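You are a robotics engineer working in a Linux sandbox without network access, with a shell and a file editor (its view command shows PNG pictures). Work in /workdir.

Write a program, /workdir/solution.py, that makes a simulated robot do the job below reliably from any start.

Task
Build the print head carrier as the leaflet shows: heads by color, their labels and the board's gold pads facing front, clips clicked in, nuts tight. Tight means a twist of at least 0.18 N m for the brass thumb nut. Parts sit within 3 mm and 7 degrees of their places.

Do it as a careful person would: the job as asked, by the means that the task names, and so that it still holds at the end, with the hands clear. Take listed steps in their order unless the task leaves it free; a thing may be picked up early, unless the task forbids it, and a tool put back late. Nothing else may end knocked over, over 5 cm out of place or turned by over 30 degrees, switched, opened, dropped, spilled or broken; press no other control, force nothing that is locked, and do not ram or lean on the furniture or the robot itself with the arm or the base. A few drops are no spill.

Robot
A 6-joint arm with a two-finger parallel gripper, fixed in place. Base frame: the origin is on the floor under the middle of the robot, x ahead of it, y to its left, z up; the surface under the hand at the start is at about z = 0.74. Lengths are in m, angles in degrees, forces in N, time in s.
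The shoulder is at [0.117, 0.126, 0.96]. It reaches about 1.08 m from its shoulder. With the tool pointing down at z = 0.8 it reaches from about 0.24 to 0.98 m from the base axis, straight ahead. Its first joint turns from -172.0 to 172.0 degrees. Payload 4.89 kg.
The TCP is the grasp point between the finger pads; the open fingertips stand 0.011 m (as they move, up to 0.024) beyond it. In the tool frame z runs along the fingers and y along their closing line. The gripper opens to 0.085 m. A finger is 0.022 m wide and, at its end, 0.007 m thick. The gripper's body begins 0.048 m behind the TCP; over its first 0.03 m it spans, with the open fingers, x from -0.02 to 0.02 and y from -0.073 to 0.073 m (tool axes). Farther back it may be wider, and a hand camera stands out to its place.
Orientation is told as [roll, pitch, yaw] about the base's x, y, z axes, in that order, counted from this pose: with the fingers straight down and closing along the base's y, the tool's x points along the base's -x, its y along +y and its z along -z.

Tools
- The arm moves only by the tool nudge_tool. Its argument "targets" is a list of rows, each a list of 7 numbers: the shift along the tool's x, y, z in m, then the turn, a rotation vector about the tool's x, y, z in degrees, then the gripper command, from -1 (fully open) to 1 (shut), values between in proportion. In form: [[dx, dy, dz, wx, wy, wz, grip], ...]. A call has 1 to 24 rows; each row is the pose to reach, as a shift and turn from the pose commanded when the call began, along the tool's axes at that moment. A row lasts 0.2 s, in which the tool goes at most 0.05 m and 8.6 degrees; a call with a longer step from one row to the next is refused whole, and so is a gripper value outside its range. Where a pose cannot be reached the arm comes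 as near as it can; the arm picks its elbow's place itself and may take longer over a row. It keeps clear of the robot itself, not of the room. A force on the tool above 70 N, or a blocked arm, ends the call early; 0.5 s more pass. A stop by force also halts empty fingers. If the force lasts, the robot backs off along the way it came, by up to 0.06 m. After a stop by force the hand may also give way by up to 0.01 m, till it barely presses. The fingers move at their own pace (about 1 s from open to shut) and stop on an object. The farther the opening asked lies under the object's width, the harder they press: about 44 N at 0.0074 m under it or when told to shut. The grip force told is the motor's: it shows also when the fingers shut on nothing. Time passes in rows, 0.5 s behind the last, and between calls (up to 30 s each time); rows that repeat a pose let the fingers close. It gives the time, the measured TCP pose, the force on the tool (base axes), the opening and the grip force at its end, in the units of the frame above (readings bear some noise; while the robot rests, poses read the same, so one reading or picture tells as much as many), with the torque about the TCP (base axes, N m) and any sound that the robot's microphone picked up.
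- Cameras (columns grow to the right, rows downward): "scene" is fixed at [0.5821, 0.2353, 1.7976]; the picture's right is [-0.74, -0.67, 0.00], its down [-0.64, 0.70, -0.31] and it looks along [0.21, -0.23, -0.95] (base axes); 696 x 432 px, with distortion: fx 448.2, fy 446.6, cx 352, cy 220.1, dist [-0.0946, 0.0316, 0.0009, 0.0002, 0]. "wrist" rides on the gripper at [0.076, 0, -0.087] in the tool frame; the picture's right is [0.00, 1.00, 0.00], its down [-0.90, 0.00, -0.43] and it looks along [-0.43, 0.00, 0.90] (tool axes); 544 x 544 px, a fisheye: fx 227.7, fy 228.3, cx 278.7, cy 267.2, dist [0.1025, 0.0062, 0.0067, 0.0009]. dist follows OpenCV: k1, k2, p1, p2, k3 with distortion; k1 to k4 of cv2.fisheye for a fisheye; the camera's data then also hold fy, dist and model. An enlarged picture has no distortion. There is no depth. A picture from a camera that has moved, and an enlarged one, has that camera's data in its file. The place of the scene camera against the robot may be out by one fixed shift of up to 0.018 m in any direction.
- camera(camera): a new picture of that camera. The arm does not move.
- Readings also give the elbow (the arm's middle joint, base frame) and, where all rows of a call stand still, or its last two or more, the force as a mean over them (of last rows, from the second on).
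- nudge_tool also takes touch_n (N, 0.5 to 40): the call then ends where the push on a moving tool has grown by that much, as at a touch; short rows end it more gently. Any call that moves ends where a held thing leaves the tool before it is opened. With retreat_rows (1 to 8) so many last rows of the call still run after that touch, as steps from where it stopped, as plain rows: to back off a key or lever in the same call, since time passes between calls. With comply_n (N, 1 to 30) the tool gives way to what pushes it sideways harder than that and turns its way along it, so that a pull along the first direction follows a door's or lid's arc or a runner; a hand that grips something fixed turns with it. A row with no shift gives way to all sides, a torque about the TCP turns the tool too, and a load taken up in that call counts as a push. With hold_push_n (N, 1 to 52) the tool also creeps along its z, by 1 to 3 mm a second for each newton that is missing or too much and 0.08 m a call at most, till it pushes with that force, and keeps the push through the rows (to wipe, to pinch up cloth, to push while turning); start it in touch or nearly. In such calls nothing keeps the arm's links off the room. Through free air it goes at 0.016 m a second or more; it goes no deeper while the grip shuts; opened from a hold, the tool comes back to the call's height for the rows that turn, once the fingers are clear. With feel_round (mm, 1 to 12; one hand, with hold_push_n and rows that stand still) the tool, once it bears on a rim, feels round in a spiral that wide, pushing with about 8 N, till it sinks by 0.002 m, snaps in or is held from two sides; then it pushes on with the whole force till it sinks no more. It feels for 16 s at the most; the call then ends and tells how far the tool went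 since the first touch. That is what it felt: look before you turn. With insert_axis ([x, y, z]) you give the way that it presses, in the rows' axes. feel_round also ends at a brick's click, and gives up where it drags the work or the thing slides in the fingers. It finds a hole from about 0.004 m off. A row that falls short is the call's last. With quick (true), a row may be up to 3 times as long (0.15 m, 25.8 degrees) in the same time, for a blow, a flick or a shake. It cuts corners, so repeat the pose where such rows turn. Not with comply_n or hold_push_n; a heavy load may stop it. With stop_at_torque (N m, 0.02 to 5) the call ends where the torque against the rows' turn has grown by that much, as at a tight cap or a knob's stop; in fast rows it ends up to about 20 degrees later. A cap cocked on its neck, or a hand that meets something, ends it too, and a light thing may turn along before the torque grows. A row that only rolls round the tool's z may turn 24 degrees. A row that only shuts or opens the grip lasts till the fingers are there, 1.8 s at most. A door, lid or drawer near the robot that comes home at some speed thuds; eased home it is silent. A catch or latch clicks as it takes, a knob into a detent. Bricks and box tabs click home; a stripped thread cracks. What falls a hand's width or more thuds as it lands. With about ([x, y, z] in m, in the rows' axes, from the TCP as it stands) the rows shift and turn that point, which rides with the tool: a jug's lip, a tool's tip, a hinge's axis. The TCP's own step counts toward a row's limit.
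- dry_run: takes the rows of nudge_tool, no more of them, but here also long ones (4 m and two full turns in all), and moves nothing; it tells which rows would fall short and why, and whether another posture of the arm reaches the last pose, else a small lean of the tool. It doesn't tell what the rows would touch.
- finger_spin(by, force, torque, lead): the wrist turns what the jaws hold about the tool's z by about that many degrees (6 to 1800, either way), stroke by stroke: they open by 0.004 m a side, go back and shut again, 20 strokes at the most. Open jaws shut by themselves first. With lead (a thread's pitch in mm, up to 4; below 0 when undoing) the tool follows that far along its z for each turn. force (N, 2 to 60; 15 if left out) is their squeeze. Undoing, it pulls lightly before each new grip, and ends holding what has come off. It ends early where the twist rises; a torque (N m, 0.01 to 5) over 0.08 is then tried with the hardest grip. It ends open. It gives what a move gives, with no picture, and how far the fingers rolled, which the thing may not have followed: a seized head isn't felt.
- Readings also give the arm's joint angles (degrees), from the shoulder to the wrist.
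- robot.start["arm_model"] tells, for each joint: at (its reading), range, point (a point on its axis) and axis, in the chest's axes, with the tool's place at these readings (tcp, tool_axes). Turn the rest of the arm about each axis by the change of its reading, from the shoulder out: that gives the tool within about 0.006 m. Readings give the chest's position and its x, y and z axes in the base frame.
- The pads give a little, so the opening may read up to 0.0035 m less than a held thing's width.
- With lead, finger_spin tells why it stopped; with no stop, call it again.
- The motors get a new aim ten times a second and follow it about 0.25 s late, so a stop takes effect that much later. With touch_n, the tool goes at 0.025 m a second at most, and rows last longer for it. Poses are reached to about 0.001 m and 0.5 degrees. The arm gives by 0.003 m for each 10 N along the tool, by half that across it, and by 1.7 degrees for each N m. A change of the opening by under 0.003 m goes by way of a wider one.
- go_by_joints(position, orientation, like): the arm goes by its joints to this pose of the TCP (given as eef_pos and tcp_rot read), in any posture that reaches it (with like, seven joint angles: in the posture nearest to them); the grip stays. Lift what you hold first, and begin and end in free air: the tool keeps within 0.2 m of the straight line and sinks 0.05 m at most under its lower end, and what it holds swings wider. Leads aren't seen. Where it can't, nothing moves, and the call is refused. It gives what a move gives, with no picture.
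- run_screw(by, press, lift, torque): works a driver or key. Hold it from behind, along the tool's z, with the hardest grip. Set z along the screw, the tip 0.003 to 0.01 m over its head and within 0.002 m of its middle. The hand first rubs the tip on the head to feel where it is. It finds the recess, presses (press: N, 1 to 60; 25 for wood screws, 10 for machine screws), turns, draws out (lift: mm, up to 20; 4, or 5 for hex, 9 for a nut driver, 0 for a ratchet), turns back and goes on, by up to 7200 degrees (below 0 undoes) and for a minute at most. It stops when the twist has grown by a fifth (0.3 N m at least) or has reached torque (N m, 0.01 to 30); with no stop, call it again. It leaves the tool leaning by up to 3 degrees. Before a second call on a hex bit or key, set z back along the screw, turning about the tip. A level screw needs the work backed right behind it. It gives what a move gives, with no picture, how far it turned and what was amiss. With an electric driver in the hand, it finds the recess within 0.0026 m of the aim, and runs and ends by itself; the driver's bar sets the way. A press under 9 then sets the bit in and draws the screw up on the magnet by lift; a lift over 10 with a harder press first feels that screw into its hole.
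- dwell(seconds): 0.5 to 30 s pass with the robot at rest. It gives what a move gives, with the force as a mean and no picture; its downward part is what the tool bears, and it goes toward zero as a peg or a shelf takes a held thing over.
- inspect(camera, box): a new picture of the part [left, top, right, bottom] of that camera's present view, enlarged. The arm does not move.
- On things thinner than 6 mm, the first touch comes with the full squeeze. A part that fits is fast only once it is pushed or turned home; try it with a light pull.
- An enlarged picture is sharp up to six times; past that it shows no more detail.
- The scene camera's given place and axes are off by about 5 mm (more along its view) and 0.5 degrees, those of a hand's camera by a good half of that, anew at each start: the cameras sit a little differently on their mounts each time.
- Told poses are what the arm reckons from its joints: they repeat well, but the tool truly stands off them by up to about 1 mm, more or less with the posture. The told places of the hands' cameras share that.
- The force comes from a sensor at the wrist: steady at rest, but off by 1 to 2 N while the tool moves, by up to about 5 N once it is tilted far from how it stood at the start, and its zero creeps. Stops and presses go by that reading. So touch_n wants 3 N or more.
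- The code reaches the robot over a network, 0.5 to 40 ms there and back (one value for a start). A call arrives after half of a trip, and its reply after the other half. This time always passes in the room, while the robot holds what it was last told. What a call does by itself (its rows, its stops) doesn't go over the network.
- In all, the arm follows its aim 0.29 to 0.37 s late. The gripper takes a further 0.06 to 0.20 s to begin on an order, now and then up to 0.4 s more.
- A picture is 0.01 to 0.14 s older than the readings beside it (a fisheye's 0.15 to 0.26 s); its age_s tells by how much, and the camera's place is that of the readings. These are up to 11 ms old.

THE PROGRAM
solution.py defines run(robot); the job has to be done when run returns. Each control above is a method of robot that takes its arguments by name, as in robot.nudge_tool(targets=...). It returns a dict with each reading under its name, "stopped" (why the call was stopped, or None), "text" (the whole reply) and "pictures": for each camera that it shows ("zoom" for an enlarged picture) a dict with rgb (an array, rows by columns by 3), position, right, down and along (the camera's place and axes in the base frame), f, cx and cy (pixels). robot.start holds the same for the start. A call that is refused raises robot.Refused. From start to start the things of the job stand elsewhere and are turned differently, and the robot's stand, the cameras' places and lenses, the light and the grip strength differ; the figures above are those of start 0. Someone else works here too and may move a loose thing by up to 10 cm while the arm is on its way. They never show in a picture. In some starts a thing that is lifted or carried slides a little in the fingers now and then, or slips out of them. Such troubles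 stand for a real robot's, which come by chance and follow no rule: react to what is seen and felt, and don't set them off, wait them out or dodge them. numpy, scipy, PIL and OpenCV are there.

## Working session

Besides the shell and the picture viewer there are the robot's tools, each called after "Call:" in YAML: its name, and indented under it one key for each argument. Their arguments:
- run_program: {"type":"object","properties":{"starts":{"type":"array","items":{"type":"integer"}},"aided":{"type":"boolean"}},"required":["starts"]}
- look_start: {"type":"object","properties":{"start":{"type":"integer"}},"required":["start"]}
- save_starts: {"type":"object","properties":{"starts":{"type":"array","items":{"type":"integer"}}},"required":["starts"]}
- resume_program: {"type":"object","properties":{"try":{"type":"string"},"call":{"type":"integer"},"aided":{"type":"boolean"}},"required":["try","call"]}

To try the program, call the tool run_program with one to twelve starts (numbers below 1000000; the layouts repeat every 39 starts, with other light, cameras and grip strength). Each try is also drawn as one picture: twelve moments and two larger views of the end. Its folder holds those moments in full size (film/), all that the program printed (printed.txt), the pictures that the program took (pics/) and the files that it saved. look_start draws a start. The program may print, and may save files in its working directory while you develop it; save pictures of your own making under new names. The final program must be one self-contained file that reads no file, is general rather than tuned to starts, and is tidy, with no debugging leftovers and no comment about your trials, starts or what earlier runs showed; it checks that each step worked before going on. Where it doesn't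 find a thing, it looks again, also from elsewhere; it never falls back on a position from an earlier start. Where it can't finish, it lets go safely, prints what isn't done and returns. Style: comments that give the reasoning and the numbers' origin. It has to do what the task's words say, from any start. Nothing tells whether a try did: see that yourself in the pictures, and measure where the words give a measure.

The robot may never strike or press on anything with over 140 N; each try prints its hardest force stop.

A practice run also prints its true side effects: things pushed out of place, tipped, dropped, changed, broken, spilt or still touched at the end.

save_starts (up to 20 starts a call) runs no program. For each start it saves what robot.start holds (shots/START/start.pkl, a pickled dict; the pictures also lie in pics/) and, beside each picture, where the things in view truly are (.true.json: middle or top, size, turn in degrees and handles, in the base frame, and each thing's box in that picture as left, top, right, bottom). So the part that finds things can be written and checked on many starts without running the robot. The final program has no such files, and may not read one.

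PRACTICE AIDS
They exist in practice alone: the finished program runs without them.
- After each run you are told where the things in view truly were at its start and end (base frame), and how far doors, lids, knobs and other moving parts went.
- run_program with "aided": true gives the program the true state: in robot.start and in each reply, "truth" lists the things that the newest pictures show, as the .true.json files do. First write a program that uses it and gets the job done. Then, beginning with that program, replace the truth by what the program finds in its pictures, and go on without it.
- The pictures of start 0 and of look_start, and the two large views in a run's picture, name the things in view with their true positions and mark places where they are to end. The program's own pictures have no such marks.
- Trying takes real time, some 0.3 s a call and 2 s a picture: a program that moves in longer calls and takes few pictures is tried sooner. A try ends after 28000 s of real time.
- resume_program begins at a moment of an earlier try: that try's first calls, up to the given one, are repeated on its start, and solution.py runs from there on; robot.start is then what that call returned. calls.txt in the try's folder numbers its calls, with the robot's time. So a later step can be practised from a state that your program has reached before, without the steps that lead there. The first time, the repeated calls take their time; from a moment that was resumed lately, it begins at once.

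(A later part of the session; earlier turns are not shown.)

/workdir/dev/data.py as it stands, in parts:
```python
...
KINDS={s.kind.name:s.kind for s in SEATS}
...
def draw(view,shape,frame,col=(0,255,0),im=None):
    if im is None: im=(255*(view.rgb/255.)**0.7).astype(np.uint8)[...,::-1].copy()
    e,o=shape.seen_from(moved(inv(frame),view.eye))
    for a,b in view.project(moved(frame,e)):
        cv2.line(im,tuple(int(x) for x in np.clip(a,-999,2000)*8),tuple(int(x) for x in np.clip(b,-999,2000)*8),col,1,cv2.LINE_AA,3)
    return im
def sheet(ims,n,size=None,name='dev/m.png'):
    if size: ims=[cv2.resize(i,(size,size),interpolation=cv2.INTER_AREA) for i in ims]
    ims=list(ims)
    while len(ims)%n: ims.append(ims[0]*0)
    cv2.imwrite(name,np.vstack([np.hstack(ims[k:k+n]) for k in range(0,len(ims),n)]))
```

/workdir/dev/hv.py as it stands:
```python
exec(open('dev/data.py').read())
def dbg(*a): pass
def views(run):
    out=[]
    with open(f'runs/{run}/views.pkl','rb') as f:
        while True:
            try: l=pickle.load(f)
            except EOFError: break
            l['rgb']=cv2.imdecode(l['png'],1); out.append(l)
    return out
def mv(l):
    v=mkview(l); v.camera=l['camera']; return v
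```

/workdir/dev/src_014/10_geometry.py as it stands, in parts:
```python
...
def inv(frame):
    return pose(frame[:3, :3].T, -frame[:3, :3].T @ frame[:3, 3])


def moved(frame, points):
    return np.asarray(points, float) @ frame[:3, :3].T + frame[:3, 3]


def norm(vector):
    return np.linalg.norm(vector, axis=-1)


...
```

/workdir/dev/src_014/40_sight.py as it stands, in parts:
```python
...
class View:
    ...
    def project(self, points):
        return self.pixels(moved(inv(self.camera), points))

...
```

View /workdir/dev/m.png

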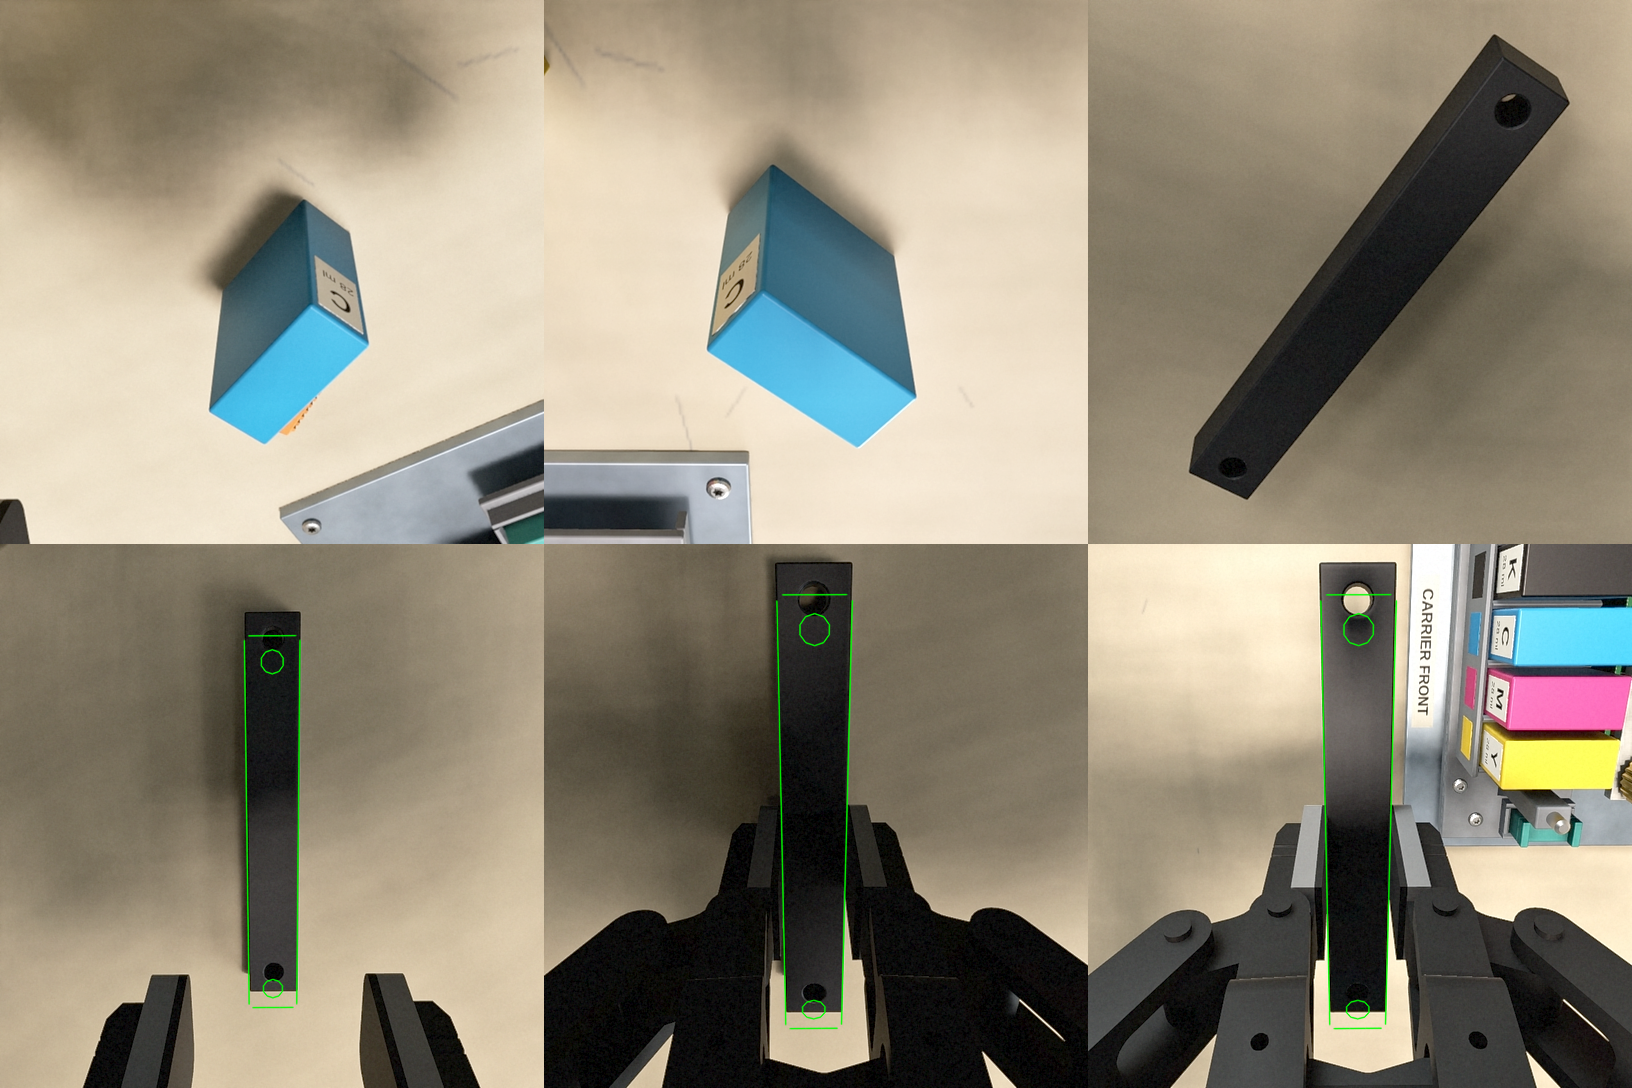

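```bash
cd /workdir && for r in 4 6 9 12; do grep -A9 "LOST" runs/014_start$r/dbg.txt | grep -E "LOST|examine|missing|marks" | cut -c1-140; done; cat > dev/t5.py <<'EOF'
exec(open('dev/hv.py').read())
def g(v): return cv2.resize((255*(v.rgb/255.)**0.7).astype(np.uint8)[...,::-1].copy(),(400,400))
ims=[]
for r in ('4','6','9','12'):
    L=views('014_start'+r)
    for i,l in enumerate(L):
        if l['tag']=='lost':
            A=[m for m in L[:i] if m['tag']=='A'][-1]
            print(r,A['kind'],'pick',A['tool'][:3,3],'lost',l['tool'][:3,3],'dist',norm((A['tool']-l['tool'])[:2,3]))
            ims.append(g(mv(l)))
            nxt=[m for m in L[i:] if m['tag']=='check' and m['kind']==A['kind']]
            if nxt: print('    found',nxt[0]['frame'][:3,3]); ims.append(g(mv(nxt[0])))
            else: ims.append(ims[-1]*0)
sheet(ims,4)
EOF
python3 dev/t5.py
```

```text
 929 LOST belt anchor [856.34 -37.71 893.02] thud
 963 survey missing [belt anchor]
 998 survey missing [belt anchor]
1030 survey missing [belt anchor]
1063 survey missing [belt anchor]
 158 LOST rod bearing [739.41 -54.24 894.77] 
 166 examine rod bearing [[0.90 [ 0.04 -0.25 0. -0.31 0. ]]]
 166 marks [6.81 0.29]
 438 LOST brass thumb nut [625.39 131.11 889.09] thud
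 443 examine brass thumb nut [[0.90 [ 0.44 -0.73 0. 179.98 0. ]]]
1418 LOST cyan print head [ 678.26 -156.8 927.8 ] snap
1453 survey missing []
1459 examine cyan print head [[0.95 [ 0.42 0.82 0. -179.81 0. ]]]
1459 marks [0.00 51.13]
1477 LOST cyan print head [605.36 37.21 927.6 ] snapthud
1513 survey missing []
1519 examine cyan print head [[0.94 [ -0.03 -0.1 0. -179.63 0. ]]]
1519 marks [-21.02 68.12]
1241 LOST yellow print head [824.83 -54.44 927.77] snapthud
1272 survey missing []
1276 examine yellow print head [[0.94 [ -0.06 -0.39 0. -179.56 0. ]]]
1276 marks [-40.60 103.44]
 302 LOST rod bearing [709.33 48.27 892.69] thud
 342 survey missing []
 352 examine rod bearing [[0.88 [-0.08 -0.01 0. -0.2 0. ]]]
 352 marks [2.32 -3.10]
4 belt anchor pick [951.98 -69.04 775.05] lost [856.24 -37.6  918.77] dist 100.77334657824659
6 rod bearing pick [761.71 -74.93 775.72] lost [739.75 -54.66 920.84] dist 29.883417004432264
    found [911.04 414.75 740.  ]
6 brass thumb nut pick [667.84 431.42 771.38] lost [625.23 130.94 915.45] dist 303.48796088406436
    found [754.44 422.27 740.  ]
6 cyan print head pick [ 678.84 -156.14  810.07] lost [ 678.21 -156.82  953.72] dist 0.9257920681352637
    found [ 679.42 -158.17  740.  ]
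6 cyan print head pick [ 679.3  -158.66  809.62] lost [605.28  37.29 953.76] dist 209.4679348305257
    found [653.97 -95.1  740.  ]
9 yellow print head pick [ 821.62 -296.44  810.15] lost [824.98 -54.34 954.09] dist 242.12213174595098
    found [ 823.94 -203.39  740.  ]
12 rod bearing pick [692.45 240.79 774.5 ] lost [709.2   48.37 918.81] dist 193.14321829269875
    found [702.92 113.99 740.  ]
```

View /workdir/dev/m.png

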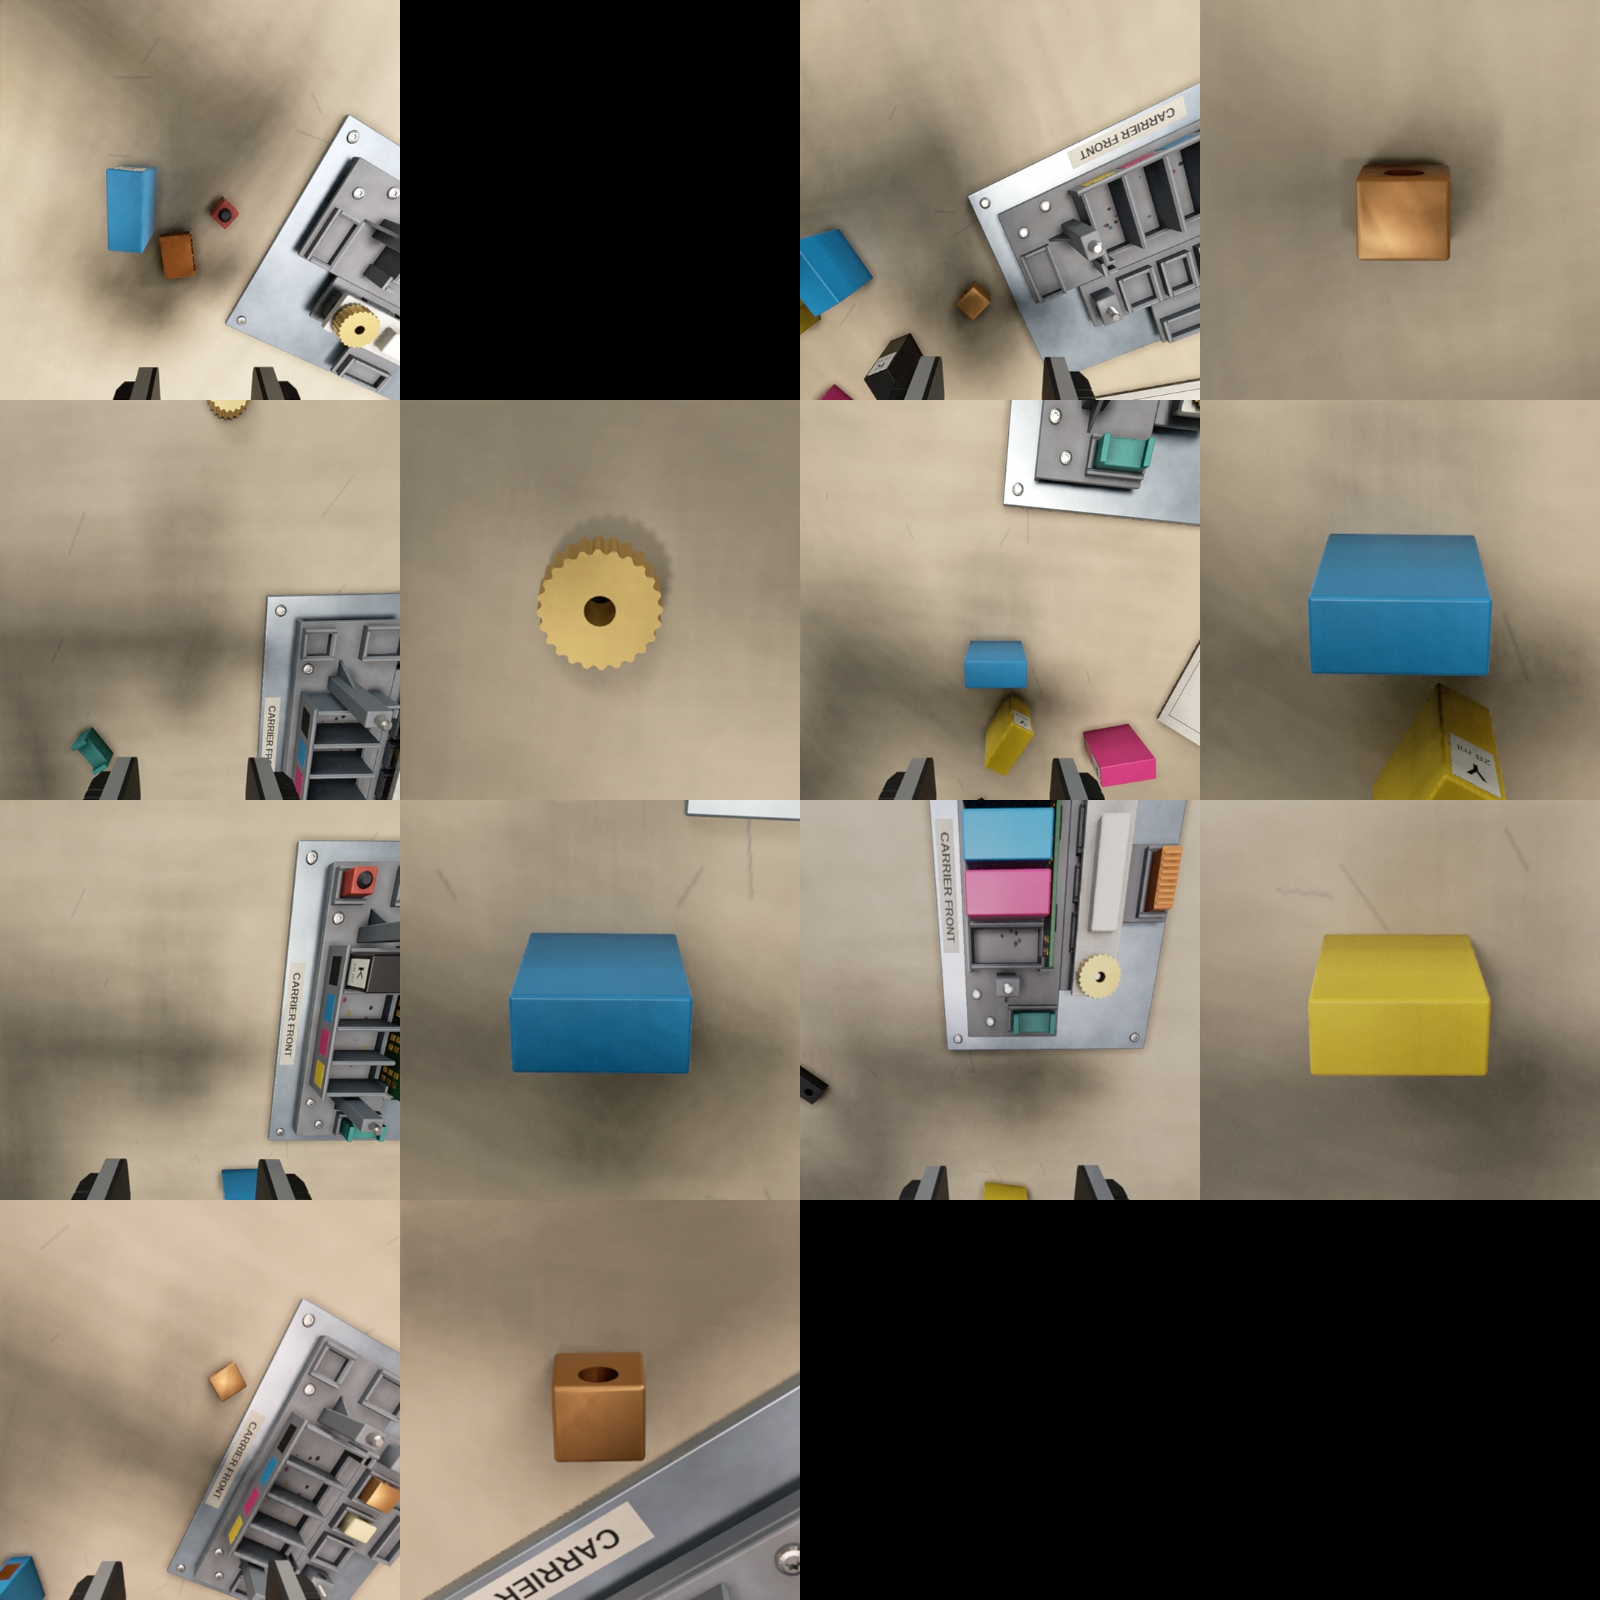

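```bash
cd /workdir
grep -h "spun" runs/014_*/dbg.txt | sed -e 's/F \[.*\] \([0-9.]*\) /\1 /; s/the twist at the wrist rose to the torque asked for/TW\n/' | cut -c6- | tr '\n' '|' | sed 's/||/\n/g; s/spun//g; s/off//g; s/None//g; s/  */ /g' | head -8; grep -h "pushed" runs/014_*/dbg.txt | sed 's/.* [0-9.]* \(None\|stopped.*got\)//' | sort | uniq -c
cat > dev/t5.py <<'EOF'
exec(open('dev/hv.py').read())
def g(v,k=0.6): return (255*(v.rgb/255.)**k).astype(np.uint8)[...,::-1].copy()
ims=[]
for r,tag,kind in (('1','A','belt anchor'),('10','B','belt anchor'),('2','check','belt anchor'),('2','check','line sensor'),('2','B','line sensor'),('2','B','bearing cover')):
    l=[l for l in views('014_start'+r) if l['tag']==tag and l['kind']==kind][0]; v=mv(l)
    F=l['frame'] if tag=='check' else v.camera@inv(l['mount'])@l['held']
    p=v.project(moved(F,KINDS[kind].shape.points)); c=(p.max(0)+p.min(0))/2; h=np.ptp(p,axis=0).max()*0.62
    s=260/h; M=np.float32([[s,0,260-s*c[0]],[0,s,260-s*c[1]]])
    im=cv2.warpAffine(g(v),M,(520,520),flags=cv2.INTER_CUBIC); v.focal*=s; v.centre=s*(v.centre-c)+260
    ims.append(draw(v,KINDS[kind].shape,F,im=im))
sheet(ims,3)
EOF
python3 dev/t5.py
```

```text
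 970.0 [-0.09 -0.82 3.79] 38.40 | 900.0 [ 0.08 -0.44 3.49] 38.40 | 305.0 [0.93 0.62 4.29] 37.90 TW
 980.0 [-0.19 -0.87 3.09] 38.90 | 900.0 [-0.82 -1.93 3.7 ] 39.60 | 285.0 [0.49 0.17 3.49] 39.10 TW
 1140.0 [ 0.35 -0.96 4.81] 38.70 | 900.0 [ 0.26 -1.23 4.31] 38.50 | 143.0 [0.01 1.16 5.1 ] 38.50 TW
 970.0 [-0.4 -0.5 4.3] 38.50 | 900.0 [-0.29 -0.45 3.79] 38.50 | 307.0 [-0.25 0.53 4.3 ] 38.50 TW
 1140.0 [ 0.94 -1.6 4.7 ] 38.40 | 900.0 [ 0.81 -1.84 3.7 ] 38.40 | 131.0 [1.3 0.41 4. ] 38.40 TW
 970.0 [ 0.15 -1.14 3.8 ] 38.40 | 900.0 [-0.96 -1.23 2.29] 38.40 | 307.0 [0.73 0.34 2.28] 38.40 TW
 1140.0 [ 0.79 -1.3 3.61] 38.40 | 900.0 [ 0.5 -0.77 3.69] 38.40 | 469.0 [1.12 0.86 4.57] 38.40 | 570.0 [ 0.47 -0.2 4.37] 39.20 TW
 970.0 [ 0.59 -1.67 3.11] 38.40 | 900.0 [ 0.35 -0.78 2.99] 38.40 | 674.0 [1.32 1.33 3.9 ] 38.40 | 484.0 [-0.45 2.03 4.04] 38.70 TW
     53  
     86  snap
```

View /workdir/dev/m.png

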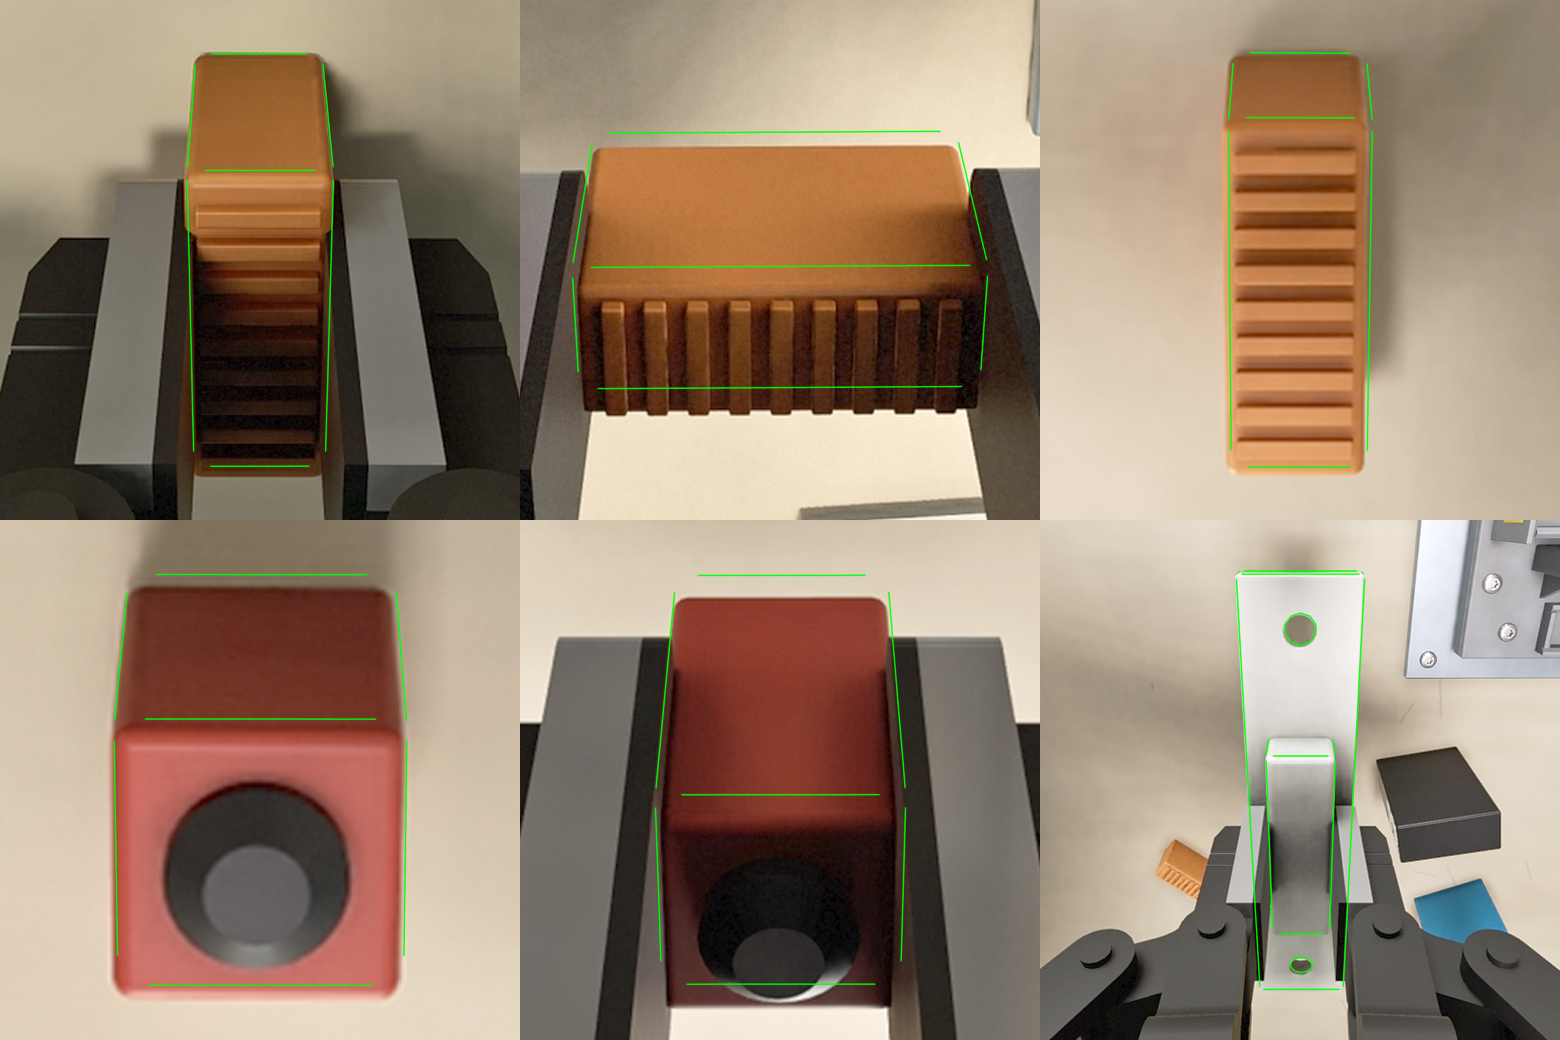

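```bash
cd /workdir; wc -l src/*.py
```

```text
  202 src/10_geometry.py
  168 src/20_things.py
  165 src/30_arm.py
  159 src/40_sight.py
   37 src/45_eye.py
  185 src/50_spot.py
  266 src/60_bench.py
  282 src/70_job.py
 1464 total
```

```bash
cd /workdir; cat src/10_geometry.py src/20_things.py
```

```text
import itertools
from functools import cached_property

import cv2
import numpy as np
from scipy.ndimage import gaussian_filter1d
from scipy.spatial.transform import Rotation

# ---------------------------------------------------------------------------
# Geometry. Lengths are in mm, angles in degrees, poses are 4 x 4 matrices.
# ---------------------------------------------------------------------------

X, Y, Z = np.eye(3)
TABLE = 740.0  # height of the bench top, from the task


def pose(axes=np.eye(3), place=(0, 0, 0)):
    result = np.eye(4)
    result[:3, :3], result[:3, 3] = axes, place
    return result


def shift(*place):
    return pose(place=np.ravel(place))


def turn(axis, angle):
    return pose(Rotation.from_rotvec(axis * float(angle), degrees=True).as_matrix())


def twist(six):
    """The pose given by a shift and a rotation vector."""
    return pose(Rotation.from_rotvec(six[3:], degrees=True).as_matrix(), six[:3])


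def untwist(frame):
    return np.r_[frame[:3, 3], Rotation.from_matrix(frame[:3, :3]).as_rotvec(degrees=True)]


def inv(frame):
    return pose(frame[:3, :3].T, -frame[:3, :3].T @ frame[:3, 3])


def moved(frame, points):
    return np.asarray(points, float) @ frame[:3, :3].T + frame[:3, 3]


def norm(vector):
    return np.linalg.norm(vector, axis=-1)


def unit(vector):
    return vector / np.maximum(norm(vector), 1e-9)[..., None]


def apart(a, b):
    """Distance and angle between two poses."""
    six = untwist(inv(a) @ b)
    return norm(six[:3]), norm(six[3:])


def heading(frame):
    return np.degrees(np.arctan2(frame[1, 0], frame[0, 0]))


def on_table(x, y, yaw):
    return shift(x, y, TABLE) @ turn(Z, yaw)


def corners(box):
    """The corners of a box given as (x0, x1, y0, y1, z0, z1)."""
    return np.array(list(itertools.product(box[0:2], box[2:4], box[4:6])), float)


class Solid:
    """A set of boxes in space, for tests of room and of sight."""

    def __init__(self, middle, axes, half):
        self.middle, self.axes, self.half = middle, axes, half

    @staticmethod
    def of(boxes, frame=np.eye(4)):
        boxes = np.array(boxes, float).reshape(-1, 3, 2)
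        return Solid(moved(frame, boxes.mean(2)), np.tile(frame[:3, :3], (len(boxes), 1, 1)),
                     abs(boxes[:, :, 1] - boxes[:, :, 0]) / 2)

    @staticmethod
    def join(solids):
        solids = [Solid.of([])] + list(solids)
        return Solid(*(np.concatenate([getattr(s, key) for s in solids])
                       for key in ("middle", "axes", "half")))

    def gap(self, other, most=30.0):
        """Room between two solids by separating axes, up to `most`; below 0 they overlap."""
        offset = other.middle[None] - self.middle[:, None]
        i, j = np.nonzero(norm(offset) - norm(self.half)[:, None] - norm(other.half)[None] < most)
        if not len(i):
            return most
        a, b = self.axes[i].transpose(0, 2, 1), other.axes[j].transpose(0, 2, 1)
        ways = np.concatenate([a, b, np.cross(a[:, :, None], b[:, None]).reshape(-1, 9, 3)], 1)
        ways = unit(np.where(norm(ways)[..., None] > 1e-3, ways, a[:, :1]))
        room = (abs(ways @ offset[i, j][..., None])
                - abs(ways @ self.axes[i]) @ self.half[i][..., None]
                - abs(ways @ other.axes[j]) @ other.half[j][..., None])
        return min(most, room.max(1).min())

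    def lowest(self):
        return (self.middle[:, 2] - (abs(self.axes[:, 2]) * self.half).sum(1)).min()

    def hides(self, eye, points, margin=0.3):
        """Which points are hidden from the eye; the margin keeps a box off its own edges."""
        hidden = np.zeros(len(points), bool)
        for middle, axes, half in zip(self.middle, self.axes, self.half - margin):
            start = (points - middle) @ axes
            way = (eye - points) @ axes + 1e-9
            low, high = (-half - start) / way, (half - start) / way
            enter, leave = np.minimum(low, high).max(1), np.maximum(low, high).min(1)
            hidden |= (enter < leave) & (leave > 0) & (enter < 1)
        return hidden


class Shape:
    """A rigid thing: boxes that take up room, and short pieces of edge that show in pictures."""

    def __init__(self, piece=4.0):
        self.piece, self.boxes, self.rows = piece, [], []

    @staticmethod
    def of(boxes):
        shape = Shape()
        shape.boxes = list(boxes)
        return shape.done()

    def line(self, a, b, face, other=None, radius=0.0):
        """An edge between two faces with these normals, or a marking on one face."""
        a, b = np.array(a, float), np.array(b, float)
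        trim = min(radius + 0.7, norm(b - a) / 4) / norm(b - a)  # corners blur: leave them out
        cuts = np.linspace(trim, 1 - trim, 1 + max(1, round(norm(b - a) / self.piece)))
        for s, t in zip(cuts, cuts[1:]):
            self.rows.append(np.r_[a + s * (b - a), a + t * (b - a), face,
                                   face if other is None else other, radius])
        return self

    def ring(self, points, face):
        for a, b in zip(points, np.roll(points, -1, 0)):
            self.line(a, b, face)
        return self

    def circle(self, middle, axis, radius, rim=False):
        """A hole's mouth or, with `rim`, the end of a cylinder."""
        across = np.roll(axis, 1)
        angles = np.linspace(0, 2 * np.pi, 25 if rim else 11)
        out = np.outer(np.cos(angles), across) + np.outer(np.sin(angles), np.cross(axis, across))
        ends = middle + out * radius / np.cos(angles[1] / 2) ** (2 / 3)  # chords straddle the arc
        for k in range(len(angles) - 1):
            side = unit(out[k] + out[k + 1]) if rim else axis
            self.rows.append(np.r_[ends[k], ends[k + 1], axis, side, 0])
        return self

    def block(self, *box):
        self.boxes.append(box)
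        return self

    def box(self, *box, radius=0.6, foot=True):
        """A box with rounded edges; without `foot` its lower edges don't show."""
        limits = np.sort(np.reshape(box, (3, 2)), axis=1)
        for along, (s, t) in itertools.product(range(3), itertools.product((0, 1), repeat=2)):
            i, j = (along + 1) % 3, (along + 2) % 3
            ends = np.zeros((2, 3))
            ends[:, along], ends[:, i], ends[:, j] = limits[along], limits[i, s], limits[j, t]
            if foot or ends[:, 2].max() > limits[2, 0]:
                self.line(*ends, np.eye(3)[i] * (2 * s - 1), np.eye(3)[j] * (2 * t - 1), radius)
        return self.block(*limits.ravel())

    def done(self):
        self.rows, self.solid = np.array(self.rows), Solid.of(self.boxes)
        self.points = np.concatenate([corners(box) for box in self.boxes])
        self.low, self.high = self.points.min(0), self.points.max(0)
        self.size, self.middle = self.high - self.low, (self.high + self.low) / 2
        return self

    def at(self, frame):
        return Solid.of(self.boxes, frame)

    def seen_from(self, eye):
        """The ends of the edge pieces that face the eye, and which of them are outline.

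        A rounded edge shows as outline where the line of sight grazes it, else at its middle.
        """
        ends, first, second, radius = np.split(self.rows, [6, 9, 12], axis=1)
        ends = ends.reshape(-1, 2, 3)
        sight = unit(eye - ends.mean(1))
        facing = np.c_[(sight * first).sum(1), (sight * second).sum(1)]
        outline = (facing.max(1) > 0) & (facing.min(1) <= 0)
        graze = unit(np.cross(ends[:, 1] - ends[:, 0], sight))
        graze *= np.sign((graze * (first + second)).sum(1))[:, None]
        out = np.where(outline[:, None], graze, unit(first + second))
        shown = (facing.max(1) > 0.05) & ~self.solid.hides(eye, ends.mean(1))
        ends = ends + (radius * (out - first - second))[:, None]
        return ends[shown], outline[shown]


# ---------------------------------------------------------------------------
# The carrier and its parts, as measured in close-up pictures.
# Carrier frame: x to the right seen from the front, y to the back, z up from the bench.
# Part frame: the origin is the middle of the underside; the axes are the carrier's once fitted.
# ---------------------------------------------------------------------------

DECK, RIM, BAY_RIM, BLOCK_TOP, STUD_TIP, POST_TOP, PIN_TIP = 24.9, 33.5, 58.7, 44.9, 58, 88.9, 98
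PLAY = 0.35  # between a part and each wall of its pocket
PATCHES = {"black": -36, "cyan": -12, "magenta": 12, "yellow": 36}  # x of each head's bay
PATCH_Y, PATCH_Z = -59.6, 45.0  # the colour patches on the bays' front wall


def centred(x, y, low, high, at=(0, 0)):
    return at[0] - x / 2, at[0] + x / 2, at[1] - y / 2, at[1] + y / 2, low, high


def rectangle(box):
    """The corners, in turn, of a box that is flat along one axis."""
    points = np.unique(corners(box), axis=0)
    return points[[0, 1, 3, 2]]


class Rest:
    """A way for a part to rest: its pose on the bench at yaw 0, and how it then looks."""

    def __init__(self, frame, shape, colours):
        self.frame, self.shape, self.colours = frame, shape, colours


class Kind:
    """What is known about one kind of part.

    hold: the box that the pads squeeze.
    tips: how high the fingertips stay over its underside when it is fitted, and on the bench.
    turns: the turns about z after which it looks and fits the same.
    marks: flat patches that tell its sides apart, as (box, outward normal, colour).
    """

    def __init__(self, name, colour, shape, hold, tips, turns=(0, 180), marks=()):
        self.name, self.colour, self.shape, self.hold = name, colour, shape.done(), hold
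        self.tips, self.turns, self.marks = tips, turns, marks
        self.upright = Rest(np.eye(4), self.shape, (colour,))


def bored_block(name, colour, length, radius):
    """A bearing or the felt: 20 by 20, with the rod's bore above its middle."""
    body = centred(length, 20, 0, 20)
    shape = Shape(3).box(*body, radius=radius)
    for s in (1, -1):
        shape.circle(np.array([s * length / 2, 0, 13.5]), s * X, 4.35)
    return Kind(name, colour, shape, body, (10.5, 3), marks=[
        (centred(0, 5, 11, 16, (s * length / 2, 0)), s * X, "hole") for s in (1, -1)])


def pronged_clip(name, colour, x, y, shoulder, top, prong):
    shape = Shape(3).box(*centred(x, y, 0, shoulder), radius=0.8)
    for s in (1, -1):
        shape.box(*centred(x, prong, shoulder, top, (0, s * (y - prong) / 2)), radius=0.8, foot=False)
    return Kind(name, colour, shape, centred(x, y, 0, top), (10.5, 3))


def holed(shape, pitch, radius, top):
    for x in {pitch / 2, -pitch / 2}:
        shape.circle(np.array([x, 0, top]), Z, radius).circle(x * X, -Z, radius)
    return shape


def print_head(colour):
    body = centred(20, 44, 0, 64)
    # Its fingertips stay above the board, which stands right behind the heads.
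    return Kind(colour + " print head", colour, Shape(5).box(*body, radius=0.8), body, (48, 30), (0,),
                [(centred(14, 0, 36, 60, (0, -22)), -Y, "white"),
                 (centred(12, 0, 13, 35, (0, 22)), Y, "orange")])


BEARING = bored_block("rod bearing", "bronze", 18, 0.9)
FELT = bored_block("oil felt", "felt", 14, 1.2)
COVER = Kind("bearing cover", "white",
             holed(Shape(6).box(*centred(132, 28, 0, 6), radius=0.5)
                   .box(*centred(56, 16, 6, 18), radius=1, foot=False), 108, 3.5, 6),
             centred(56, 16, 6, 18), (7.5, 7.5))
# The knurled body stands 3 mm clear of the bench; three turned boxes stand in for its roundness.
NUT = Kind("brass thumb nut", "brass",
           holed(Shape(3).block(*centred(24, 9, 3, 16)).block(*centred(9, 24, 3, 16))
                 .block(*centred(18, 18, 3, 16)).block(*centred(10, 10, 0, 3))
                 .circle(16 * Z, Z, 12.8, rim=True), 0, 3.25, 16),
           centred(25.6, 25.6, 3, 16), (7, 3), tuple(range(0, 360, 30)))
ANCHOR = Kind("belt anchor", "orange", Shape(3).box(*centred(32, 12, 0, 21), radius=0.8),
              centred(32, 12, 0, 21), (10.5, 3))
CLAMP = pronged_clip("cable clamp", "teal", 14, 30, 18, 24, 4)
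FORK = pronged_clip("encoder fork", "purple", 16, 22, 17, 27, 8)
SENSOR = Kind("line sensor", "red",
              Shape(3).box(*centred(14, 14, 0, 24), radius=0.8).block(*centred(6, 6, 24, 27.5)),
              centred(14, 14, 0, 24), (10.5, 3), (0, 90, 180, 270), [(centred(5, 5, 26, 26), Z, "black")])
BOARD = Kind("contact board", "green", Shape(5).box(*centred(96, 2, 0, 46), radius=0.3),
             centred(96, 2, 0, 46), (33, 30), (0,),
             [(centred(3, 0, z - 2, z + 2, (x + dx, -1)), -Y, "brass")
              for x in PATCHES.values() for dx in (-3.5, 3.5) for z in (25, 33)]
             + [(centred(12, 0, 31, 39, (x, 2)), Y, "black") for x in (-22, 22)])
HEADS = [print_head(colour) for colour in PATCHES]
LATCH = Kind("latch bar", "black", holed(Shape(6).box(*centred(132, 18, 0, 15), radius=0.6), 116, 3.6, 15),
             centred(132, 18, 0, 15), (3, 3))
# The board's wooden stand, in the frame of the board that stands in it.
STAND = Shape().box(*centred(70, 44, -6, 0)).box(*centred(70, 27, 0, 12)).done()
BOARD.upright = Rest(shift(0, 0, 6), Shape(5).box(*BOARD.hold, radius=0.3).box(*STAND.boxes[0], radius=1)
                     .box(*STAND.boxes[1], radius=1, foot=False).done(), ("green", "wood"))


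class Seat:
    """Where a part belongs, how far over that it first meets its guide, and whether it clicks."""

    def __init__(self, kind, x, y, z=DECK, mouth=RIM, clicks=False, bias=0.0):
        self.kind, self.frame, self.entry, self.clicks = kind, shift(x, y, z), mouth - z, clicks
        self.bias = bias


# In the leaflet's order.
SEATS = ([Seat(BEARING, -28, 24), Seat(FELT, 0, 24), Seat(BEARING, 28, 24),
          Seat(COVER, 0, 24, BLOCK_TOP, STUD_TIP)]
         + [Seat(NUT, x, 24, BLOCK_TOP + 6, STUD_TIP) for x in (-54, 54)]
         + [Seat(ANCHOR, 0, 64, clicks=True), Seat(CLAMP, 86, -14, clicks=True),
            Seat(SENSOR, -86, -52, clicks=True), Seat(FORK, -86, -8, clicks=True),
            Seat(BOARD, 0, -7, mouth=56.8)]
         + [Seat(kind, PATCHES[kind.colour], -34, mouth=BAY_RIM, clicks=True, bias=-0.7) for kind in HEADS]
         + [Seat(LATCH, 0, -34, POST_TOP, PIN_TIP, clicks=True)])


def carrier_shape(fine):
    """The carrier. Its rims have edges only 1.5 mm apart, so a first, rough fit leaves them out."""
    shape = Shape(7).box(*centred(229.4, 167.4, 0, 7), radius=1)
    for box in ((-100, 100, -64, 6), (-66, 66, 6, 42), (-22, 22, 42, 76)):
        shape.ring(rectangle((*box, DECK, DECK)), Z).block(*box, DECK - 4, DECK)
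    shape.ring(rectangle((-40, 40, -81, -69, 7, 7)), Z)  # the label
    for x in PATCHES.values():
        shape.ring(rectangle(centred(18, 0, PATCH_Z - 8.2, PATCH_Z + 8.2, (x, PATCH_Y))), -Y)
    for s in (1, -1):
        shape.box(*centred(10, 14, DECK, POST_TOP, (58 * s, -34)), radius=0.8, foot=False)
        shape.box(*centred(14, 20, DECK, BLOCK_TOP, (54 * s, 24)), radius=0.8, foot=False)
        shape.block(*centred(6, 6, POST_TOP, PIN_TIP, (58 * s, -34)))
        shape.block(*centred(6, 6, BLOCK_TOP, STUD_TIP, (54 * s, 24)))
        shape.block(*centred(10, 3, DECK, 45, (68 * s, -34)))  # the post's rib
        shape.block(*centred(9, 10.2, DECK, 56.8, (47 * s, -7)))  # the board's guide
    shape.block(-51, 51, -59.3, -56.4, DECK, BAY_RIM).block(-49, 49, -11.6, -9, DECK, RIM - 1)
    for x in range(-48, 49, 24):
        shape.block(*centred(3.3, 44.7, DECK, BAY_RIM - 1, (x, -34)))
    for seat in SEATS:
        if seat.entry == RIM - DECK:
            (x, y), at = seat.kind.shape.size[:2] + 2 * PLAY, seat.frame[:2, 3]
            for s in (1, -1):  # walls 3 mm thick, chamfered by 1.4 mm inside
                shape.block(*centred(3, y + 6, DECK, RIM - 0.5, at + [s * (x + 3) / 2, 0]))
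                shape.block(*centred(x + 6, 3, DECK, RIM - 0.5, at + [0, s * (y + 3) / 2]))
            for grown, z in ((6, RIM), (2.8, RIM), (0, RIM - 1.4)) if fine else ():
                shape.ring(rectangle(centred(x + grown, y + grown, z, z, at)), Z)
    return shape.done()


ROUGH_CARRIER, CARRIER = carrier_shape(False), carrier_shape(True)


# The leaflet leans back by 35 degrees or more; it is given 30, and 15 mm to spare at each side.
LEAFLET_WIDTH = 432
LEAFLET = Shape().block(-231, 231, -3, 30, -10, 310).block(-231, 231, 20, 140, 0, 100).done()
LEAFLET_LEAN = turn(X, -30)
# The carrier is screwed to the middle of the bench, which has a wall along its right edge.
BENCH = (-610, 610, -400, 420)
WALL = (BENCH[1] - 10, 900, -900, 900, -100, 1200)
```

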